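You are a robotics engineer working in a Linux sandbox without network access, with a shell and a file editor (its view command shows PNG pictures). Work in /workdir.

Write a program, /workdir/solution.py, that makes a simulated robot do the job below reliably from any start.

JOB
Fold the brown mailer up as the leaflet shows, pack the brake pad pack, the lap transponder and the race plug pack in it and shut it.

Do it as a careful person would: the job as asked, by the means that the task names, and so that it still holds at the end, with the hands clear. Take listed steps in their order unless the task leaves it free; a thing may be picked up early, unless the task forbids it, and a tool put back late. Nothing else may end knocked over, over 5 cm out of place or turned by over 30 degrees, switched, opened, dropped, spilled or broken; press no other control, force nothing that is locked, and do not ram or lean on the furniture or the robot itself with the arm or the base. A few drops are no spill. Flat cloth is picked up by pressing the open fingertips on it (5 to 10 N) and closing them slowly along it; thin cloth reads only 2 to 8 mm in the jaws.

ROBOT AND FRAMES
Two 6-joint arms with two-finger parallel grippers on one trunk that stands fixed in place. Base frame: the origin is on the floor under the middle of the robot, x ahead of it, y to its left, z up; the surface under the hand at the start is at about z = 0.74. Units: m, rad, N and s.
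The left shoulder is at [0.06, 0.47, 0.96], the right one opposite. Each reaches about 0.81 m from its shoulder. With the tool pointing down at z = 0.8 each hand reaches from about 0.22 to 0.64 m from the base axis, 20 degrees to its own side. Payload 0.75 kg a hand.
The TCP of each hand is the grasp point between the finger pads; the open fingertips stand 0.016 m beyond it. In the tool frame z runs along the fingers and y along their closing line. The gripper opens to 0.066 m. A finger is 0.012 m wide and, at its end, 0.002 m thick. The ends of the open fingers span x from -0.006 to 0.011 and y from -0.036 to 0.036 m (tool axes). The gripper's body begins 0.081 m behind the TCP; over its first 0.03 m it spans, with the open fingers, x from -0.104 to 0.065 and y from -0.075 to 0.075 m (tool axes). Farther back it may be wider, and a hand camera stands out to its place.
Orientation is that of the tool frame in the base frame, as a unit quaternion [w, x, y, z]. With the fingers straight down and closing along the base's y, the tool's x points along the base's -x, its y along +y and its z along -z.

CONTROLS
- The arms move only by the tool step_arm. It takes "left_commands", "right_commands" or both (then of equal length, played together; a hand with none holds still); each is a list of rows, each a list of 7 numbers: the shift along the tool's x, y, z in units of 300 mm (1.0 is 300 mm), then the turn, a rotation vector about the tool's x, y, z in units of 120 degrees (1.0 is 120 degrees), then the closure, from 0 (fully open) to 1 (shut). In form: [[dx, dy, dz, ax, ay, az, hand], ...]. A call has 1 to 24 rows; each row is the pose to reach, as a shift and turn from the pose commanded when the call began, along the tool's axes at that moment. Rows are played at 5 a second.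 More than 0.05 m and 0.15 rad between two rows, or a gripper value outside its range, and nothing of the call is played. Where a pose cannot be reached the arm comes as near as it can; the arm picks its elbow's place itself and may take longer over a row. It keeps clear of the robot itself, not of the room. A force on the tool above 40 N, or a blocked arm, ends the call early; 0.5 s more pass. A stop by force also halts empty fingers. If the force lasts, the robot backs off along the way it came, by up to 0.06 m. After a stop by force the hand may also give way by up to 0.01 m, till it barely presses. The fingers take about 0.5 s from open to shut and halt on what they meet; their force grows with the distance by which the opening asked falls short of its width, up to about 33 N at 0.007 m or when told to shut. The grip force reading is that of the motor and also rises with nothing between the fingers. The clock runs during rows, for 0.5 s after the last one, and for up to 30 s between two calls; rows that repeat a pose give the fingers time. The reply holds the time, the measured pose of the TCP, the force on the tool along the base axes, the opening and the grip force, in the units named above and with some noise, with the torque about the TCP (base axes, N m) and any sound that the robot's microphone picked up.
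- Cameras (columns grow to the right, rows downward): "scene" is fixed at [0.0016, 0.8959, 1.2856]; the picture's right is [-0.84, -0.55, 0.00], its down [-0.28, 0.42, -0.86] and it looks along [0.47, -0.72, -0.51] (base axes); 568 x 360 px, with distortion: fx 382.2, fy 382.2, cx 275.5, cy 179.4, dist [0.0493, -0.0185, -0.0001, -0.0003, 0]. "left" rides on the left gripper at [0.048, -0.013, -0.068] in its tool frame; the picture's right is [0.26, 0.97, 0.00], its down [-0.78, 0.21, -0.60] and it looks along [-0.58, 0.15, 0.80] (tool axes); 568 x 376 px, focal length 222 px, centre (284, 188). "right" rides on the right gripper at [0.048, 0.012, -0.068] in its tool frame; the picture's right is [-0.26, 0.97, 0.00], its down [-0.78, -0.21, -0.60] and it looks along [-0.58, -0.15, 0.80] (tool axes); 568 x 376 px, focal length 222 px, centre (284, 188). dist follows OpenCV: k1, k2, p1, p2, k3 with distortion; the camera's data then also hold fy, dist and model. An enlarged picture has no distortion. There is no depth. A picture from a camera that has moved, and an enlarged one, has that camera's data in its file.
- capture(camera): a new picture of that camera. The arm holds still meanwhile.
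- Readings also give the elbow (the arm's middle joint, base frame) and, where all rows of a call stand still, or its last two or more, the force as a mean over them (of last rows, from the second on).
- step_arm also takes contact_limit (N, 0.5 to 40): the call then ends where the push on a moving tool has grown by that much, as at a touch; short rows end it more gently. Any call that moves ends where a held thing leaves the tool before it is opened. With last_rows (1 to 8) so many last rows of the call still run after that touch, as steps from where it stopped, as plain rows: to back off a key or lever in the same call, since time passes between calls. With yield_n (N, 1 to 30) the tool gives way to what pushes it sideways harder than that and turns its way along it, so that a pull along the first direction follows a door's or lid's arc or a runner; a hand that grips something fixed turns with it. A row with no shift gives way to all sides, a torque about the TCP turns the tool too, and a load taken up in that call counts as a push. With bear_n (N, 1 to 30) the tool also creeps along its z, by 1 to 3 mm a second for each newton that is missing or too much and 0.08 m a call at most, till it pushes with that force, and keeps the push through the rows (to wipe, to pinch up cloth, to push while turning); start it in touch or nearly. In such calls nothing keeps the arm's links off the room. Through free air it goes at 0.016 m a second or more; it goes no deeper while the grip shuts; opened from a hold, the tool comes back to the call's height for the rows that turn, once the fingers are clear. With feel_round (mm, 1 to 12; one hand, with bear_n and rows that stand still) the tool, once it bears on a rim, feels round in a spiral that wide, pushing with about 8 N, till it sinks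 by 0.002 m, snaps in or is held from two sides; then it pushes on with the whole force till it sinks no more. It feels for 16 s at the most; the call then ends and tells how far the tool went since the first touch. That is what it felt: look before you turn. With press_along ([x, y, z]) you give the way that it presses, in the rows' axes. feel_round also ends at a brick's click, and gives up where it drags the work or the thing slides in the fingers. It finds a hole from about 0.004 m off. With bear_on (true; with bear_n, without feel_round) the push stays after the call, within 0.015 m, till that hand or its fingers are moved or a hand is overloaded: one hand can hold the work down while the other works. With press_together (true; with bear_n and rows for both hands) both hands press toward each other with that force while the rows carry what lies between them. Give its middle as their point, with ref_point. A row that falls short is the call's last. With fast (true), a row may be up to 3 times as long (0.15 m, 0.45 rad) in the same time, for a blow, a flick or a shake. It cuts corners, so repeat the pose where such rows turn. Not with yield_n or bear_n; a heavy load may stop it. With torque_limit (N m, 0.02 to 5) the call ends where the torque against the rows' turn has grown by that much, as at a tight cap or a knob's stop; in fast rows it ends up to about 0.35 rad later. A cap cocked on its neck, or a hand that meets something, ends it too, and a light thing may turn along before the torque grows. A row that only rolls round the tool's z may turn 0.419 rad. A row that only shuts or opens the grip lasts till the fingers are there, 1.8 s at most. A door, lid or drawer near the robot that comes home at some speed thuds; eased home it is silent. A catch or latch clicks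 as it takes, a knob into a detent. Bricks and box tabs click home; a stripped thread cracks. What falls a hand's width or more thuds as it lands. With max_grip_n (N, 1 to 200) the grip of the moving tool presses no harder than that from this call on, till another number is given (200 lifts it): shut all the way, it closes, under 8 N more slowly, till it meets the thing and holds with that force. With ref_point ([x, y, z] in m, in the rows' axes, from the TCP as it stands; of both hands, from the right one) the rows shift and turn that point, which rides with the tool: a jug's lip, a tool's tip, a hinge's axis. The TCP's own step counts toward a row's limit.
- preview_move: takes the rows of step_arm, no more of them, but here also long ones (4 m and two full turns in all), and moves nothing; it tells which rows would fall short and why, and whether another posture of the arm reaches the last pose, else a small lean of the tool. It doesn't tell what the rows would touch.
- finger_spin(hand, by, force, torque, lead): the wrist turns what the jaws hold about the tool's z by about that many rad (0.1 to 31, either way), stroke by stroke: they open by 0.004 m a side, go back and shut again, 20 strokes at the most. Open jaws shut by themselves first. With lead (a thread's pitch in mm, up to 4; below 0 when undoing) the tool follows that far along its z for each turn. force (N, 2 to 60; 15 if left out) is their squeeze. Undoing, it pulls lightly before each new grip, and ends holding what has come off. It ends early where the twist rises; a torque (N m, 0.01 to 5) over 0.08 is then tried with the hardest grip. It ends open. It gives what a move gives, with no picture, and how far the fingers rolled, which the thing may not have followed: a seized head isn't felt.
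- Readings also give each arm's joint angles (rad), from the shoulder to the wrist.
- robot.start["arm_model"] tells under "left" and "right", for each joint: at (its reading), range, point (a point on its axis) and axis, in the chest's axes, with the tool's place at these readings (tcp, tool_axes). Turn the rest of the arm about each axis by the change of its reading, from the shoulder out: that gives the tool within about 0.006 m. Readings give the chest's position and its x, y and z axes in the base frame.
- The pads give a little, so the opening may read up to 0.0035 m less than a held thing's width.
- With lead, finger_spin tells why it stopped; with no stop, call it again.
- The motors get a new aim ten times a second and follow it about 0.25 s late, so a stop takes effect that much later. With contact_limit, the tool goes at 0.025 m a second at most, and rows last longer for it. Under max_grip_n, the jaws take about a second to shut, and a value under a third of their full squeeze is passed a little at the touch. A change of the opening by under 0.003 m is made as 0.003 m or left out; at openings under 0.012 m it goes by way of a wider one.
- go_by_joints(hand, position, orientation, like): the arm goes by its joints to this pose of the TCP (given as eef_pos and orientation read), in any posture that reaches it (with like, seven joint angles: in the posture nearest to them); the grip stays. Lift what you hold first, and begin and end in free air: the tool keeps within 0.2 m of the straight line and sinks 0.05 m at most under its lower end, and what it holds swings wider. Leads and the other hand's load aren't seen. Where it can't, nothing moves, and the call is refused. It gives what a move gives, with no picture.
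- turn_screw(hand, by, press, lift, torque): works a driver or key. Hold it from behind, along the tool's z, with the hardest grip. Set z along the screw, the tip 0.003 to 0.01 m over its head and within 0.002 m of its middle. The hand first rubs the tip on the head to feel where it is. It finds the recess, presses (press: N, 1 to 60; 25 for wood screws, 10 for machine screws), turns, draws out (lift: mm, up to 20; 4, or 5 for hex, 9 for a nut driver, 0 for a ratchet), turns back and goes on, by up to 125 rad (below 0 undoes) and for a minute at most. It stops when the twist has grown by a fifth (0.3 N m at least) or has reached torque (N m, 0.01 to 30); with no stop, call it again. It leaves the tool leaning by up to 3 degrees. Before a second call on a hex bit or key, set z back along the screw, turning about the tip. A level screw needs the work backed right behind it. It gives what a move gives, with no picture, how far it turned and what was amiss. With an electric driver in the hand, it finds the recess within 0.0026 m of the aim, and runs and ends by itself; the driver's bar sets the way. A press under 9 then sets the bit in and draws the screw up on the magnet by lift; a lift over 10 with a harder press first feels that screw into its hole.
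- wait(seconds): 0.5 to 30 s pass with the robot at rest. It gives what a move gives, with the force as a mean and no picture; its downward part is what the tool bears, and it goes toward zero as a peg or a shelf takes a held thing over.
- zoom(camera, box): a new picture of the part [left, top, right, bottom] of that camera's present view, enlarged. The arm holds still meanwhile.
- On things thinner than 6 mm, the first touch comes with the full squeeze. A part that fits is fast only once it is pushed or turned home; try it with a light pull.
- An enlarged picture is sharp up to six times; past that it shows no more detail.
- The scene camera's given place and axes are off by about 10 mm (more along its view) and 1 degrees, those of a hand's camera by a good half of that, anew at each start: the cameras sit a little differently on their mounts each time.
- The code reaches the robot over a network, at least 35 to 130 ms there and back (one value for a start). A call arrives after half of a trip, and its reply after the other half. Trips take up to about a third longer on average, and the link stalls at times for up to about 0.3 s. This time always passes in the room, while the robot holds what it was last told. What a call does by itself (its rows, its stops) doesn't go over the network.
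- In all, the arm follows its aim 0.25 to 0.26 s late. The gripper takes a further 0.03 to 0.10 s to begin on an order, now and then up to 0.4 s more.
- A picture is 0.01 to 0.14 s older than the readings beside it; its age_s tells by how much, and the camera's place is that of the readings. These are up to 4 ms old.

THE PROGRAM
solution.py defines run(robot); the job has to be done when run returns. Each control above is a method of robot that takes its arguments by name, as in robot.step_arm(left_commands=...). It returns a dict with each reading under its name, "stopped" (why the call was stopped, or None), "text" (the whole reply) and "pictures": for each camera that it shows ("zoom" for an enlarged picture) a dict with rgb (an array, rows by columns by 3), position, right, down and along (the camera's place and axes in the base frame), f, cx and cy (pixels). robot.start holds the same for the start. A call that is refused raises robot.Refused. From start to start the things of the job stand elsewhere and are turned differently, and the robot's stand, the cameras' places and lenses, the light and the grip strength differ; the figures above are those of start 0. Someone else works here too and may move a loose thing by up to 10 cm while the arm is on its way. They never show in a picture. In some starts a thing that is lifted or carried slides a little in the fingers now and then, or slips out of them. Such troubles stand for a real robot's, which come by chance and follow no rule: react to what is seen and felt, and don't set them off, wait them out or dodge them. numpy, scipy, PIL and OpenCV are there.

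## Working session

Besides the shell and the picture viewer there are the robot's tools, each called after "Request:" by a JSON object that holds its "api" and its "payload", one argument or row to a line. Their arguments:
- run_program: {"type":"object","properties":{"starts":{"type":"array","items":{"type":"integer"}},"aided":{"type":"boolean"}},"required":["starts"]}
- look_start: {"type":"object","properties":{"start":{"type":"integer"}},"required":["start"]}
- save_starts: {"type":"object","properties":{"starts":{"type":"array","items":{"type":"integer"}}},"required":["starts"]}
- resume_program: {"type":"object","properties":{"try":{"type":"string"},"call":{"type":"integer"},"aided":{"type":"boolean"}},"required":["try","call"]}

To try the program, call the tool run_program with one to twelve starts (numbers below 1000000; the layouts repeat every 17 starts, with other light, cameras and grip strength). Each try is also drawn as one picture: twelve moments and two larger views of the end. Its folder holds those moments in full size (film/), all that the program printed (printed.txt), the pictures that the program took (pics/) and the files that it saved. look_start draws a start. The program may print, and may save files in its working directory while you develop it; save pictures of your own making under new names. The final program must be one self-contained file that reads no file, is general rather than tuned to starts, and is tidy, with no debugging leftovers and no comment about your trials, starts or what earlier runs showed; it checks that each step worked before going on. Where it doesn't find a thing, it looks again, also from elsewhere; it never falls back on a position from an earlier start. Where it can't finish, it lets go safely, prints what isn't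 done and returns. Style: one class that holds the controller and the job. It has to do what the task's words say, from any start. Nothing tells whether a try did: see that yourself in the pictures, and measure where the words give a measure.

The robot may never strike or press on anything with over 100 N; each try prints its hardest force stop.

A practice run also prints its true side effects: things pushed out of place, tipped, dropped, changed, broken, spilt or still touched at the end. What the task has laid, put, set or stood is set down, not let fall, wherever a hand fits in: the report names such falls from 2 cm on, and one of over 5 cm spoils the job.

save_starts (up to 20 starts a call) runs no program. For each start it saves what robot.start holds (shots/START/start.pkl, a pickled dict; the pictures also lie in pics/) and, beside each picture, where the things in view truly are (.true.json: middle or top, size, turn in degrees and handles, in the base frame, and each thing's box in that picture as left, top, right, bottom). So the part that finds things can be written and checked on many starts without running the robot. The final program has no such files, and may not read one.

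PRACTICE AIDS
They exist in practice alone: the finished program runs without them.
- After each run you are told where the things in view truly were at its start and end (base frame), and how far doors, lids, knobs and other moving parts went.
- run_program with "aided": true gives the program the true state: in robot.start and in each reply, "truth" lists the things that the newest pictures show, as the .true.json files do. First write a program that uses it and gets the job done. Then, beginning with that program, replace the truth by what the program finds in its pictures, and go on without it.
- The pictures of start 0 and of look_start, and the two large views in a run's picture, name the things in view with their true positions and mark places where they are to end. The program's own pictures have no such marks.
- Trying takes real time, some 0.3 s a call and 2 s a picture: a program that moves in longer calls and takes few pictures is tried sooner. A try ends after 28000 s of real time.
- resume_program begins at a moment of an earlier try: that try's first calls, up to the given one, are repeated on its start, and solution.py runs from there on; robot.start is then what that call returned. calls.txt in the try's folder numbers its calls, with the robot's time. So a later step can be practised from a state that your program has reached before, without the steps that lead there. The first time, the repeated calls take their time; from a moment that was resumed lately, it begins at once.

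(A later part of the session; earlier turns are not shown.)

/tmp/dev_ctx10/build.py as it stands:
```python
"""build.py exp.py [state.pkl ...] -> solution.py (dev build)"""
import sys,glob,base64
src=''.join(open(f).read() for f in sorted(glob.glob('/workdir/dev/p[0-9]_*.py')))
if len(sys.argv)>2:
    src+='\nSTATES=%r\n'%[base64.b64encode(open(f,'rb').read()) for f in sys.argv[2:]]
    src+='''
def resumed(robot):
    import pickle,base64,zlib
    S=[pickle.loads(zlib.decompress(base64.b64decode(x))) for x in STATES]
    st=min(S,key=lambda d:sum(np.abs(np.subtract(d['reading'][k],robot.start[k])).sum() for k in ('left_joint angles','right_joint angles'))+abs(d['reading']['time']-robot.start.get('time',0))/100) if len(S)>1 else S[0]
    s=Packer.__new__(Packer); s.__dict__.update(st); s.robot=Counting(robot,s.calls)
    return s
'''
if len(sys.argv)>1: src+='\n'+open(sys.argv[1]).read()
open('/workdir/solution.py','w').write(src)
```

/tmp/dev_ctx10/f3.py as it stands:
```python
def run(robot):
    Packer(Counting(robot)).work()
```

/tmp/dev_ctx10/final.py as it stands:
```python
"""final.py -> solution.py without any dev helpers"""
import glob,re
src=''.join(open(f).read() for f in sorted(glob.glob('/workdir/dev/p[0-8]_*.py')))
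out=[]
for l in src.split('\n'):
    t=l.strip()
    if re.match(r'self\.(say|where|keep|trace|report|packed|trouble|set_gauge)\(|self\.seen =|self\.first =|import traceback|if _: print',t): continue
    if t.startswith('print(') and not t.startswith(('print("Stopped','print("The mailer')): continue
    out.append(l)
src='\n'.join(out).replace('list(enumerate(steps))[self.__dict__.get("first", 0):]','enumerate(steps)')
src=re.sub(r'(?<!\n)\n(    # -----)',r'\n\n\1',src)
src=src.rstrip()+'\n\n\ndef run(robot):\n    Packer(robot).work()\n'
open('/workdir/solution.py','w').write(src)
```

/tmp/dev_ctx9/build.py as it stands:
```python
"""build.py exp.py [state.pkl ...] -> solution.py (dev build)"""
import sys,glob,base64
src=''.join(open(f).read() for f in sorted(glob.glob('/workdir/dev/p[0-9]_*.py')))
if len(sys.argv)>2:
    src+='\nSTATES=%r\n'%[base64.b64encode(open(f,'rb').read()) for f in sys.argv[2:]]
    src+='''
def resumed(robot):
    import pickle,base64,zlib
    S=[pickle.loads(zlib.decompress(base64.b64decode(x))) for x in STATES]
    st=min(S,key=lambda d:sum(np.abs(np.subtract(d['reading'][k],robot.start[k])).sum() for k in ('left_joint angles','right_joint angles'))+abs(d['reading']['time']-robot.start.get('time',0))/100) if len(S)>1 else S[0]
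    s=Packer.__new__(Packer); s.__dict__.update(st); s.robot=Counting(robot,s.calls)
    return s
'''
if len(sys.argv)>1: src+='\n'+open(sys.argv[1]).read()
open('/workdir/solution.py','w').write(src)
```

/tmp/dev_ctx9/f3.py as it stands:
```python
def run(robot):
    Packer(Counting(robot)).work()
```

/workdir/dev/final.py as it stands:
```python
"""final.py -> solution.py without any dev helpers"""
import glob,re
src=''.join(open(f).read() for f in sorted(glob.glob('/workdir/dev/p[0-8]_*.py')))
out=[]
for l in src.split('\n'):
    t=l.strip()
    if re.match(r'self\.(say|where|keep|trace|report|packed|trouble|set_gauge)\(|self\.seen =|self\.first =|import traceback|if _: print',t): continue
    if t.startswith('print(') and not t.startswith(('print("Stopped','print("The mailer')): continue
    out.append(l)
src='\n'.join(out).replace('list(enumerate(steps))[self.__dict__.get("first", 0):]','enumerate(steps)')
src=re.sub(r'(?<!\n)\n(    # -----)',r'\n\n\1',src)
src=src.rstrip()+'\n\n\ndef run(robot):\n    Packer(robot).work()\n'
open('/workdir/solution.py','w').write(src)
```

```bash
cd /workdir && cat dev/p6_fold.py
```

```text
    # ---------------------------------------------------------------- front and back walls

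    def start_front(self, hand):
        """Lifts the blank's front edge, gets a finger under it and breaks the front crease over that finger."""
        other, front = OTHER[hand], self.towards(hand, 0, -1, 0)
        lifter, holder = self.tool(hand, 0, 7, 0), self.tool(other, 39, 0, 0)
        self.play(**{other: self.line(other, self.spot(other, 15, 92, 60), holder, 0.03),
                     hand: self.line(hand, self.spot(hand, 10, -78, 60), lifter, FULL_OPEN)})
        self.hold(other, 0, 92, holder, 0.03)
        self.base = "back"
        self.observe("back")
        for angle, force in ((42, 11), (46, 13), (50, 14), (50, 15)):
            if self.angles["back"] > 11.5:
                break
            self.raise_edge(hand, "front", (0, -103.7), (0, 1), lifter, "back", angle, 15, force)
            self.observe("back")
        if self.angles["back"] < 7:
            raise Stuck("the front edge did not come up")
        axes, point = self.tool(hand, 0, 23, 0), (22, -104)
        under = self.against(hand, "front", point, axes, FULL_OPEN, front) - 0.002 * UP
        self.play(**{hand: self.route(hand, [dict(tip=under + 0.012 * front + 0.008 * UP, axes=axes, speed=0.06),
                                             dict(tip=under, speed=0.03)])})
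        self.lift_off(other, 45)
        bend = np.degrees(np.arcsin(min(self.local(under + self.toe(axes, FULL_OPEN, front))[2] / 48, 0.8)))
        holder = self.tool(other, 41, 0, 0)
        floor = self.spot(other, 34, 17, CARD) - self.toe(holder, 0.036)
        self.play(**{other: self.route(other, [dict(tip=floor + 0.045 * UP, axes=holder, gap=0.036),
                                               dict(tip=floor + 0.018 * UP, speed=0.07)])})
        self.say("under", cams=(hand,))
        self.base = "floor"
        self.angles["front"] = bend
        first = (bend, (22, -101), (0, 23, 0), FULL_OPEN, 4)
        bent, push = self.against(hand, "front", first[1], axes, FULL_OPEN, front), self.facing(hand, "front", (0, 1, 4))
        ramp = np.linspace(0.1, 1, 10)
        self.play(**{hand: [(under + (bent - under) * s, axes, 0.0, push * s) for s in ramp],
                     other: [(floor + 0.018 * UP * max(1 - 1.5 * s, 0), holder, self.closure[other], -UP * 28 * s) for s in ramp]})
        self.observe("front")
        high = (72, (22, -100), (18, 20, 0), FULL_OPEN, 3)
        self.braced(hand, self.sweep(hand, "front", "front", [first, high], front, 4), 28)
        self.wait(5)
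        self.say("72", cams=(hand,))
        self.braced(hand, self.sweep(hand, "front", "front", [high, (32, (22, -101), (12, 21, 0), FULL_OPEN, 0)], front, 7))
        self.angles["front"] = 38
        self.lift_off(other, 15)

    def fold_front(self, hand):
        """Folds the front wall far enough over that it springs back to upright."""
        other, front = OTHER[hand], self.towards(hand, 0, -1, 0)
        if self.angles["front"] < 22:
            self.start_front(hand)
        self.hold(other, 33, 39, self.tool(other, 33, 0, 0), 0.025, height=15)
        self.observe("front")
        point, now = (22, -100), self.angles["front"]
        if now > 22:
            stops = [(32, (22, -101), (12, 21, 0), FULL_OPEN, 0), (70, point, (16, 25, 2), 0.06, 4), (100, point, (16, 31, 12), 0.04, 4.5),
                     (125, point, (16, 35, 18), 0.028, 5), (152, point, (16, 38, 23), 0.018, 5)]
            first = int(now > 60)
            rows = self.sweep(hand, "front", "front", [(now - 6, *stops[first][1:4], 0)] + stops[first + 1:4], front)
            if np.linalg.norm(rows[0][0] - self.goal[hand][0]) > 0.04:
                self.come(hand, rows[0], (0, -8, 60), (0, -8, 12))
            self.braced(hand, rows)
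            self.braced(hand, self.sweep(hand, "front", "front", stops[3:], front, 2), 21)
            self.wait(6)
            self.say("front over", cams=(hand,))
            back = [(*stop[:4], stop[4] * share) for stop, share in zip(stops[:0:-1], (1, 0.7, 0.2, 0))]
            self.braced(hand, self.sweep(hand, "front", "front", back, front, 7), 21)
            self.angles.update({"front": 87, "left front ear": -12, "right front ear": -12})
        self.move(hand, self.goal[hand][0] + self.towards(hand, 0.02, 0, 0.05))
        self.park(hand)
        self.observe("front", "back", "left front ear", "right front ear")
        self.lift_off(other, 80)
        self.park(other)

    def start_back(self, hand):
        """Raises the back wall part of the way, with a finger under a wing and the lid as a lever."""
        other, wing, point, finger = OTHER[hand], hand + " wing", (113, 180), self.towards(hand, 1, 1, 0)
        holder = self.tool(other, 28, 0, 0)
        self.play(**{hand: self.line(hand, self.spot(hand, 150, 140, 100), self.tool(hand, 30, 0, 45), FULL_OPEN),
                     other: self.line(other, self.spot(other, 20, -10, 90), holder, 0.02)})
        self.hold(other, 0, -13, holder, 0.02)
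        self.observe("back")
        now = max(self.angles["back"] - 3, 2)
        stops = [(now, point, (43, 0, 90), FULL_OPEN, 0), (now + 9, point, (43, 0, 85), FULL_OPEN, 1),
                 (max(now + 10, 35), point, (46, 0, 60), FULL_OPEN, 1.5), (76, point, (52, 0, 15), FULL_OPEN, 1.5)]
        rows = self.sweep(hand, wing, "back", stops, finger, 3)
        rows = [(np.maximum(tip, [-1, -1, TABLE + 0.002 - self.toe(axes, FULL_OPEN)[2]]), axes, *rest) for tip, axes, *rest in rows]
        self.come(hand, rows[0], (32, 0, 35), (26, 0, 3), speed=0.04)
        self.braced(hand, rows)
        self.wait(5)
        self.say("72", cams=(hand,))
        self.braced(hand, self.sweep(hand, wing, "back", [stops[-1], (25, point, (46, 0, 60), FULL_OPEN, 0)], finger))
        self.angles["back"] = 33
        self.move(hand, self.goal[hand][0] + self.towards(hand, 0.075, 0, 0.015))
        self.lift_off(other, 75)

    def fold_back(self, hand):
        """Folds the back wall far enough over that it springs back to upright."""
        other, high, above, angle = OTHER[hand], (55, 0, 0), (22, 0, 0), 151
        if self.angles["back"] < 22:
            self.start_back(hand)
        holder = self.tool(other, 32, 0, 0)
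        self.move(other, self.spot(other, 190, 15, 65), holder, 0.06)
        self.hold(other, 193, 15, holder, 0.06)
        self.observe("back")
        now = self.angles["back"]
        if now > 22:
            for slant in (8, 14, 20, 26):
                point = 58, 232 + slant / 4
                lever = [(now - 4, point, (53, slant, 0), 0, 0), (now + 8, point, (53, slant - 2, 0), 0, 0.7),
                         (max(now + 10, 76), (58, 232), high, 0, 1), (120, (50, 230), (45, -10, 0), 0, 1), (140, (30, 224), above, 0, 1)]
                rows = self.sweep(hand, "tuck", "back", lever, step=4)
                if self.joints_for(hand, rows[0][0] + [0.003, 0, 0], rows[0][1], ELBOW_UP) is not None:
                    break
            slide = [(140, (30, 210), above, 0, 1), (angle - 6, (20, 150), above, 0, 2.5), (angle - 1, (10, 120), above, 0, 4)]
            press = [(angle - 1, (10, 112), above, 0, 4), (angle, (10, 106), above, 0, 7)]
            self.come(hand, rows[0], (85, 0, 25), (30, 0, 5))
            self.braced(hand, rows + self.sweep(hand, "lid", "back", slide) + self.sweep(hand, "back", "back", press))
            self.wait(6)
            self.say("back over", cams=(hand, other))
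            self.braced(hand, self.sweep(hand, "lid", "back", slide[::-1]) + self.sweep(hand, "tuck", "back", lever[:1:-1]))
            self.angles.update(back=87, lid=5)
            self.move(hand, self.goal[hand][0] + self.towards(hand, 0.1, 0, 0.01))
        self.lift_off(other, 60)
        self.park(*HANDS)
        self.observe("back", "lid", "front")

    # ---------------------------------------------------------------- ears and side walls

    def fold_ear(self, hand, wall, angle):
        """Pushes an ear in, low down, where the push does not lean its wall."""
        name, (sign, heights, slants) = "%s %s ear" % (hand, wall), EAR_PUSH[wall]
        points, now = [(121, sign * (54 + height)) for height in heights], self.angles[name]
        stops = [(now - 13, points[0], slants[0], 0, 0), (now + 8, points[0], slants[0], 0, 1.5),
                 (90, points[1], slants[1], 0, 1.7), (angle, points[2], slants[2], 0, 2)]
        if wall == "back":
            self.hop(hand, ASIDE, slants[0])
        rows = self.sweep(hand, name, name, stops, step=6)
        self.come(hand, rows[0], (70, 0, 65), (30, 0, 15))
        self.braced(hand, rows)
        self.wait(6)
        self.say(name + " over", cams=(hand,))
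        self.braced(hand, self.sweep(hand, name, name, [stops[-1], (76, points[1], slants[1], 0, 0)], step=8))
        self.angles[name] = 92
        self.play(**{hand: self.route(hand, [dict(tip=self.goal[hand][0] + self.towards(hand, 0.06, 0, 0.04)),
                                             dict(tip=self.spot(hand, *ASIDE), gap=FULL_OPEN)])})
        self.hop(hand, *PARK)
        self.observe(name, wall)

    def right_wall(self, hand, wall):
        """Pushes the front or back wall upright again."""
        now = self.angles[wall]
        if wall == "front":
            rows = self.sweep(hand, wall, wall, [(now - 16, (55, -97), (25, 5, 0), 0, 0), (92, (55, -97), (25, 5, 0), 0, 1)])
            self.come(hand, rows[0], (30, 0, 50))
        else:
            rows = self.sweep(hand, hand + " wing", wall, [(now - 9, (112, 176), (55, 0, 0), 0, 0),
                                                           (88.5 - 0.55 * self.angles["lid"], (112, 176), (55, 0, 0), 0, 0.3)], step=2)
            self.come(hand, rows[0], (70, -40, 20), (45, 0, 10))
        self.braced(hand, rows + rows[-1:] + rows[::-2])
        self.angles[wall] = 86
        self.move(hand, self.goal[hand][0] + self.towards(hand, 0.06, 0, 0.06 if wall == "front" else 0.01))
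        self.park(hand)
        self.observe(wall)

    def fold_ears(self, hand):
        other = OTHER[hand]
        holder = self.tool(other, 32, 0, 0)
        self.move(other, self.spot(other, 175, 0, 70), holder, 0.06)
        self.hold(other, 162, 0, holder, 0.06)
        self.observe()
        for wall, angle in (("front", 156), ("back", 158)):
            self.until(lambda: self.angles["%s %s ear" % (hand, wall)] > 82, self.fold_ear, hand, wall, angle)
        for wall in ("front", "back"):
            self.until(lambda: self.angles[wall] > 82.5, self.right_wall, hand, wall)
        self.lift_off(other, 60)
        self.park(other)

    def start_side(self, hand):
        """Lifts the edge of a side flap, wedges a finger under it and breaks its first crease."""
        creases, out = [hand + name for name in (" outer", " top", " inner")], self.towards(hand, 1, 0, 0)
        inner = creases[2]
        for angle, force in ((47, 13), (50, 15), (52, 16), (55, 16)):
            self.raise_edge(hand, inner, (210.5, -8), (-1, 0), self.tool(hand, 15, 0, 90), inner, angle, 12, force)
            self.angles[inner] = 8
            self.move(hand, self.goal[hand][0] + 0.02 * UP)
            self.observe(inner)
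            print("   end height %.1f" % self.local(self.on(hand, inner, (210.5, 0, 0)))[2])
            if self.local(self.on(hand, inner, (210.5, 0, 0)))[2] > 3:
                break
        slant = (45, 0, 90)
        axes = self.tool(hand, *slant)
        toe = self.toe(axes, FULL_OPEN, out)
        self.play(**{hand: self.route(hand, [dict(tip=self.spot(hand, 222, -6, 25) - toe, axes=axes),
                                             dict(tip=self.spot(hand, 220, -6, 6) - toe, speed=0.06),
                                             dict(tip=self.spot(hand, 219, -6, 2) - toe, speed=0.025),
                                             dict(tip=self.spot(hand, 203, -6, 2) - toe, speed=0.03, push=-2 * out)])})
        self.say("under", cams=(hand,))
        stops = [((1, 1, 7), (201, -6), slant, FULL_OPEN, 1), ((10, 6, 15), (197, -6), slant, FULL_OPEN, 1.4),
                 ((48, 6, 18), (194, -6), slant, FULL_OPEN, 1.4)]
        self.braced(hand, self.sweep(hand, inner, creases, stops, out))
        self.wait(2)
        self.say("48", cams=(hand,))
        self.braced(hand, self.sweep(hand, inner, creases, [stops[-1], ((12, 0, 5), (196, -6), slant, FULL_OPEN, 0)], out, 8))
        self.angles.update(zip(creases, (20, 2, 8)))
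        self.move(hand, self.goal[hand][0] + 0.04 * out)
        self.observe(creases[0], inner)

    def roll_side(self, hand):
        """Rolls a side wall over the ears, pinches it together and pushes its tabs into their slots."""
        other, out = OTHER[hand], self.towards(hand, 1, 0, 0)
        creases = [hand + name for name in (" outer", " top", " inner")]
        inner, now, above = creases[2], np.array([self.angles[name] for name in creases]), (-6, 12, -90)
        over = ((90, 62, 23), (187, -6), (38, 11, -31), 0, 3.5)
        rows = self.sweep(hand, inner, creases, [(now - [8, 0, 0], (197, -6), (43, 0, 0), 0, 0), ((45, 6, 18), (192, -6), (48, 0, 0), 0, 1.4),
                                                 ((90, 8, 20), (190, -6), (38, 8, -22), 0, 1.6), over])
        self.come(hand, rows[0], (35, 0, 12))
        self.braced(hand, rows)
        self.say("over", cams=(hand,))
        self.lift_off(other, 10)
        self.play(**{other: self.route(other, [dict(tip=self.spot(other, 50, -12, 72), axes=self.tool(other, 32, 12, -70)),
                                               dict(tip=self.spot(other, 120, -30, 100))])})
        self.park(other)
        self.observe()
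        stops = [((90, 65, 23), (192, -6), above, 0, 3.5), ((90, 65, 23), (192, -6), above, FULL_OPEN, 3.5),
                 ((90, 88, 25), (192, -6), above, 0.062, 3.5), ((90, 90, 45), (192, -6), above, 0.042, 3.5),
                 ((90, 90, 62), (198, -6), (-3, 12, -90), 0.032, 2)]
        self.play(**{hand: self.sweep(hand, inner, creases, [over, stops[0]]) + self.sweep(hand, inner, creases, stops[:2], -out)})
        self.play(**{hand: [(*row[:3], row[3] * UP) for row in self.sweep(hand, inner, creases, stops[1:], -out)]})
        self.move(hand, self.spot(hand, 75, -6, 28), self.tool(hand, 0, 12, -90), speed=0.02)
        self.say("eased", cams=(other,))

    def lock_side(self, hand):
        """Pinches a rolled side wall together and rocks the hand, so that the inner finger drives the tabs into their slots."""
        for attempt in range(5):
            upright, rocked = self.tool(hand, 2 + min(attempt, 2) * 2, 12, -90), self.tool(hand, -13 - attempt, 12, -90)
            self.play(squeeze=200, **{hand: self.route(hand, [dict(tip=self.spot(hand, 89.5 - max(gap, 8) / 2, -6, 28), axes=upright, gap=gap / 1000)
                                                              for gap in (26, 20, 14, 0, 0, 0, 0)[2 * (attempt > 0):]])})
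            self.where("pinch", hand)
            if self.reading[hand + "_gripper_width"] > 0.0105:
                self.play(**{hand: self.route(hand, [dict(axes=self.tool(hand, tilt, 12, -90), push=-8 * UP) for tilt in (5, 8, 11, 11)])})
                self.where("freed", hand)
            swing = turn_vector(upright.T @ rocked)
            self.play(**{hand: self.route(hand, [dict(axes=upright @ turn(swing * s), push=-(7 + 2 * attempt) * UP)
                                                 for s in (0, 0.2, 0.4, 0.6, 0.8, 1, 1, 1)])})
            self.where("rocked", hand)
            if self.sounds.count("click") >= 2:
                break
            self.play(**{hand: self.route(hand, [dict(axes=self.tool(hand, -8, 12, -90), gap=0.013)] * 3)})
        print("   sounds", attempt, self.sounds)
        upright_wall = {hand + " outer": 89.6, hand + " top": 80, hand + " inner": 99.5}
        self.angles.update(upright_wall)
        self.play(**{hand: self.route(hand, [dict(axes=self.tool(hand, -6, 12, -90)), dict(gap=0.03), dict(), dict()])})
        self.move(hand, self.goal[hand][0] - 0.08 * self.goal[hand][1][:, 2])
        self.park(hand)
        self.observe(hand + " outer")
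        if self.angles[hand + " outer"] > 85 and self.sounds.count("click") >= 2:
            ears = [hand + " front ear", hand + " back ear"]
            self.angles.update(upright_wall, **dict.fromkeys(ears, 90))
            self.locked.update(upright_wall, ears)

    def fold_side(self, hand):
        other = OTHER[hand]
        holder = self.tool(other, 10, 18, -86)
        self.play(**{other: self.route(other, [dict(tip=self.spot(other, 60, -35, 110), axes=holder, gap=0),
                                               dict(tip=self.spot(other, 42, -24, 60))])})
        self.hold(other, 33, -8, holder, 0.0)
        self.observe()
        self.until(lambda: self.angles[hand + " outer"] > 12, self.start_side, hand)
        self.sounds = []
        self.roll_side(hand)
        self.lock_side(hand)
        if hand + " inner" not in self.locked:
            raise Stuck("the %s side wall did not lock" % hand)

    def centre_box(self, hand):
        self.until(lambda: self.lies_at(BOX_PLACE, (0.013, 0.022, 0.09)), self.drag_box, hand)

    def drag_box(self, hand):
        """Takes the open box by a finished side wall and draws it back to the middle between the arms."""
        def on_wall(lift, **more):
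            axes = self.tool(hand, 0, 12, -90)
            return dict(tip=self.spot(hand, 85, -6, 38) - lift * axes[:, 2], axes=axes, **more)

        self.play(**{hand: self.route(hand, [on_wall(0.07, gap=0.034), on_wall(0, speed=0.07)] + [dict(gap=0)] * 4)})
        self.place = BOX_PLACE.copy()
        self.play(**{hand: self.route(hand, [on_wall(0, speed=0.03)] * 4 + [dict(gap=0.034)] * 3 + [on_wall(0.07)])})
        self.park(hand)
        self.observe()

    # ---------------------------------------------------------------- the lid

    def start_wings(self):
        """Breaks each wing's crease with a pinch, while the other hand holds the box by the other wing."""
        grips = {hand: (hand + " wing", (92, 172), 27) for hand in HANDS}
        self.play(**{hand: self.line(hand, self.spot(hand, 160, 20, 180), self.tool(hand, 27, 4, 0)) for hand in HANDS})
        self.take(grips)
        self.bend(grips, dict(zip(WINGS, (0, 100))))
        self.wait(4)
        self.bend(grips, dict(zip(WINGS, (25, 42))))
        self.bend(grips, dict(zip(WINGS, (100, 42))))
        self.wait(4)
        self.bend(grips, dict.fromkeys(WINGS, 48))
        self.leave(*HANDS)
        self.observe(*WINGS, "lid")

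    def squeeze_wings(self):
        """Squeezes both wings far over towards the lid at once, so that the pushes on the box cancel."""
        front = self.towards("right", 0, -1, 0)
        stops = [(angle, (112.3, 176), (58, 4, 0), 0.0055 + 0.035 * np.sin(np.radians(max(angle, 55))), force)
                 for angle, force in ((32, 0), (50, 1), (65, 2), (90, 3), (115, 3), (135, 3), (157, 2))]
        rows = {hand: self.sweep(hand, wing, wing, stops, front) for hand, wing in zip(HANDS, WINGS)}
        self.play(**{hand: self.route(hand, [dict(tip=tip - 0.05 * axes[:, 2] + 0.025 * UP, axes=axes, gap=0.035),
                                             dict(tip=tip - 0.03 * axes[:, 2]), dict(tip=tip, speed=0.07)])
                     for hand, ((tip, axes, *_), *_) in rows.items()})
        self.play(**rows)
        self.wait(6)
        self.say("wings over")
        back = [(*stop[:4], 0) for stop in stops[:1:-1]]
        self.play(**{hand: self.sweep(hand, wing, wing, back, front, 8) for hand, wing in zip(HANDS, WINGS)})
        self.angles.update(dict.fromkeys(WINGS, 90))
        self.leave(*HANDS)
        self.park(*HANDS)
        self.observe(*WINGS, "lid")

    def fold_wings(self):
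        self.centre_box("right")
        self.until(lambda: min(map(self.angles.get, WINGS)) > 36, self.start_wings)
        self.until(lambda: min(map(self.angles.get, WINGS)) > 83, self.squeeze_wings)

    def roof(self, hand, stops):
        """Rows with one fingertip on the lid and one on the tuck.

        A stop is the two angles, the first finger's distance off the lid, the second one's from the tuck's
        crease, and the forces on lid and tuck.
        """
        rows = []
        for first, last in zip(stops[:1] + stops, stops):
            count = int(np.abs(np.subtract(first, last)) @ [1 / 2.5, 1 / 6, 0.3, 0, 0, 0]) + 2
            for lid, tuck, off, reach, on_lid, on_tuck in np.linspace(first, last, count)[1:]:
                self.angles.update(lid=lid, tuck=tuck)
                a, b = self.on(hand, "lid", (8, 190, -off)), self.on(hand, "tuck", (8, 217.3 + reach, 0))
                span = self.local(a) - self.local(b)
                axes = self.tool(hand, 22, np.degrees(np.arctan2(span[2], span[1])), 0)
                rows.append(((a + b) / 2 - 0.005 * axes[:, 0], axes, max(1 - np.linalg.norm(a - b) / FULL_OPEN, 0),
                             self.facing(hand, "tuck", (0, 0, on_tuck)) + self.facing(hand, "lid", (0, 0, on_lid))))
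                self.trace(rows[-1])
        return rows

    def fold_tuck(self, hand):
        """Breaks the tuck flap's crease with a pinch."""
        grips = {hand: ("tuck", (30, 231), 18)}
        self.move(hand, self.spot(hand, 120, 10, 245))
        self.take(grips)
        self.bend(grips, dict(tuck=105, lid=-16))
        self.wait(4)
        self.say("105")
        self.bend(grips, dict(tuck=55, lid=5))
        self.leave(hand)
        self.move(hand, self.spot(hand, 50, -25, 215), gap=FULL_OPEN)
        self.observe("lid", "tuck")

    def bend_lid(self, hand):
        """Breaks the lid's crease from behind, which leads the wings in between the side walls."""
        now = self.angles["lid"]
        stops = [(angle, (12, 203), (32, -6, 0), 0, force) for angle, force in ((now - 6, 0), (now + 8, 2), (62, 3), (24, 0))]
        rows = self.sweep(hand, "lid", "lid", stops[:3], step=3)
        self.come(hand, rows[0], (0, 0, 65))
        self.braced(hand, rows, 22)
        self.wait(2)
        self.say("lid 62", cams=HANDS)
        self.braced(hand, self.sweep(hand, "lid", "lid", stops[2:]), 22)
        self.angles["lid"] = 32
        self.above_lid(hand)

    def above_lid(self, hand):
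        self.play(**{hand: self.route(hand, [dict(), dict(tip=np.r_[self.goal[hand][0][:2], TABLE + 0.185]),
                                             dict(tip=self.spot(hand, 30, -15, 190), axes=self.tool(hand, 22, -14, 0), gap=FULL_OPEN)])})
        self.observe("lid", "tuck")

    def tuck_in(self, hand):
        """Steers the tuck flap in behind the front wall with one finger while the other presses the lid down."""
        lid, tuck = self.angles["lid"], self.angles["tuck"]
        stops = [(lid, min(tuck, 75) - 10, 6, 39, 0, 0), (38, 70, 5, 39, 0, 1.5), (41, 90, 5, 39, 0, 2), (44, 116, 4, 39, 0, 3), (50, 114, 0, 39, 0.5, 2.8),
                 (62, 110, 0, 39, 2, 2.3), (70, 102, 0, 30, 4, 1.5), (78, 90, 0, 19, 4, 0), (80, 20, 0, 22, 4, 0), (91, -15, 0, 22, 6, 0)]
        self.come(hand, self.roof(hand, stops[:1])[0], (0, 5, 35))
        self.angles["back"] = 89
        self.braced(hand, self.roof(hand, stops[:6]), 22)
        self.say("62", cams=HANDS)
        self.braced(hand, self.roof(hand, stops[5:]), 22)
        self.wait(4)
        self.where("pressed", hand)
        self.angles.update(lid=90, tuck=90)
        self.above_lid(hand)

    def shut(self, hand="right"):
        other = OTHER[hand]
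        self.hop(other, (200, -10, 130), (25, -5, 180))
        self.hold(other, 91.5, -22, self.tool(other, 38, 0, 180), 0.044, force=22, w=61)
        self.observe("lid", "tuck")
        self.until(lambda: self.angles["tuck"] > 45, self.fold_tuck, hand)
        self.until(lambda: self.angles["lid"] > 22, self.bend_lid, hand)
        self.until(self.is_shut, self.tuck_in, hand)
        self.lift_off(other, 30)
        self.park(hand)
        self.move(other, self.spot(other, 200, -10, 130))
        self.hop(other, *PARK)
        self.observe("lid")
        if not self.is_shut():
            raise Stuck("the lid has come open again")

    def is_shut(self):
        """Under a lid that lies this low, a tuck that is bent this far can only be inside the front wall."""
        return self.angles["back"] + self.angles["lid"] > 175 and self.angles["tuck"] > 55
```

```bash
cd /workdir && cat dev/ed.py dev/lint.py && python3 dev/final.py && python3 dev/lint.py; awk 'length>130{print FILENAME": "FNR": "length}' solution.py | wc -l; awk 'length>140{print FNR": "$0}' solution.py; wc solution.py
```

```text
def sub(p,a,b):
    p='/workdir/dev/'+p; s=open(p).read(); assert s.count(a)==1,(p,s.count(a),a); open(p,'w').write(s.replace(a,b))
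def method(p,name,new):
    """replace method `name` (up to the next def/section) by `new`"""
    import re
    p='/workdir/dev/'+p; s=open(p).read(); i=s.index('    def %s('%name); m=re.search(r'\n\n    (def |@|# -----)',s[i:])
    j=i+m.start()+1 if m else len(s); open(p,'w').write(s[:i]+new.lstrip('\n')+s[j:])
import ast,symtable,builtins,sys,re,inspect
f=sys.argv[1] if len(sys.argv)>1 else '/workdir/solution.py'; src=open(f).read(); T=symtable.symtable(src,f,'exec')
G={s.get_name() for s in T.get_symbols() if s.is_assigned() or s.is_imported() or s.is_namespace()}|set(dir(builtins))
def walk(t):
    for s in t.get_symbols():
        if s.is_global() and s.is_referenced() and s.get_name() not in G: print('undefined',s.get_name(),'in',t.get_name())
    for c in t.get_children(): walk(c)
walk(T); tree=ast.parse(src)
defs={n.name:n for c in tree.body if isinstance(c,ast.ClassDef) and c.name=='Packer' for n in c.body if isinstance(n,ast.FunctionDef)}
attrs={n.attr for n in ast.walk(tree) if isinstance(n,ast.Attribute) and isinstance(n.ctx,ast.Store)}
for n in ast.walk(tree):
    if isinstance(n,ast.Attribute) and getattr(n.value,'id','')=='self' and n.attr not in defs and n.attr not in attrs and n.attr!='__dict__': print('no attr',n.attr,n.lineno)
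    if isinstance(n,ast.Call) and isinstance(n.func,ast.Attribute) and getattr(n.func.value,'id','')=='self' and n.func.attr in defs and not any(isinstance(a,ast.Starred) for a in n.args) and all(k.arg for k in n.keywords):
        d=defs[n.func.attr]; a=d.args; names=[x.arg for x in a.args if x.arg!='self']; need=names[:len(names)-len(a.defaults)]; kw=[k.arg for k in n.keywords]
        if (len(n.args)>len(names) and not a.vararg) or [x for x in need[len(n.args):] if x not in kw] or ([k for k in kw if k not in names] and not a.kwarg): print('bad call',n.func.attr,n.lineno)
for k in list(defs)+sorted(G-set(dir(builtins))):
    if len(re.findall(r'\b%s\b'%re.escape(k),src))<2: print('unused',k)
for fn in [n for n in ast.walk(tree) if isinstance(n,ast.FunctionDef)]:
    st={n.id for n in ast.walk(fn) if isinstance(n,ast.Name) and isinstance(n.ctx,ast.Store)}|{a.arg for a in fn.args.args}; ld={n.id for n in ast.walk(fn) if isinstance(n,ast.Name) and isinstance(n.ctx,ast.Load)}
    if st-ld-{'_','self'}: print('unused local',fn.name,st-ld-{'_','self'})
bad call come 1589
unused __init__
unused run
unused local outline {'flat'}
unused local observe {'doubt'}
unused local let_go {'gap'}
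48
36: WORK_AREA = np.array([(a * u, v) for a in (-1, 1) for u, v in ((140, -125), (235, -100), (262, -35), (262, 35), (195, 200), (75, 275))]) / 1000
1072:                                                *slide, slide[-1], dict(push=-force * UP), dict(), dict(tip=tips[-1] + 0.07 * UP, speed=0.08)])
1148:         flat = np.array([SIDE[hand] * point[0], point[1], 0]) + flanks @ axes.T @ rz(self.place[2]) @ panel_frames(self.angles, self.base)[panel][1]
1195:         self.play(**{hand: self.route(hand, [dict(tip=clear + UP * 0.025, axes=axes, gap=FULL_OPEN), dict(tip=clear + UP * 0.005, speed=0.07)])})
1262:         return (abs(red - 0.1) < 0.22) & (g > 50) & ((blue < np.interp(g, [60, 110], [-0.9, -0.58])) | (blue < -0.25 - 3.5 * np.maximum(red, 0)))
1339:         for gap, slant, tilt, hand, yaw in product((min(width + 0.024, FULL_OPEN), width + 0.008)[int(self.in_box(name)):], (23, 12, 35), tilts,
1367:                 if np.linalg.norm(moved) < 0.02 and abs(turned) < 0.15 and self.grasp(hand, name, tip + [*moved, 0], rz(turned) @ axes, gap):
1477:         fill, place = self.find_thing(name, dict(view, at=rest + change @ (view["at"] - tcp), axes=change @ view["axes"], tool=(rest, level)))
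1492:         self.play(free=True, **{hand: self.route(hand, [dict(tip=self.spot(hand, 150, -25, 100)), dict(tip=self.at(u - 0.6 * slant, -3, 95), axes=axes)])})
1495:         self.play(**{hand: self.route(hand, [dict(tip=self.at(u - 0.5 * slant, v - 3, 80), speed=0.05), dict(tip=self.at(u - 0.1 * slant, v - 2, w + 14), speed=0.08),
1710:         rows = self.sweep(hand, inner, creases, [(now - [8, 0, 0], (197, -6), (43, 0, 0), 0, 0), ((45, 6, 18), (192, -6), (48, 0, 0), 0, 1.4),
1730:             self.play(squeeze=200, **{hand: self.route(hand, [dict(tip=self.spot(hand, 89.5 - max(gap, 8) / 2, -6, 28), axes=upright, gap=gap / 1000)
1869:         stops = [(lid, min(tuck, 75) - 10, 6, 39, 0, 0), (38, 70, 5, 39, 0, 1.5), (41, 90, 5, 39, 0, 2), (44, 116, 4, 39, 0, 3), (50, 114, 0, 39, 0.5, 2.8),
1943:                 self.robot.step_arm(**{hand + "_commands": [[*map(float, up * s), 0, 0, 0, closure] for s in np.clip(np.arange(-3, 7) * 0.03, 0, 1)]})
  1961  13671 111953 solution.py
```

```bash
cd /workdir && python3 dev/build.py dev/f3.py && python3 dev/lint.py
```

```text
bad call come 1613
no attr told 2021
unused run
unused local outline {'flat'}
unused local let_go {'gap'}
unused local report {'sd'}
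unused local trace {'row'}
unused local dump {'name'}
```

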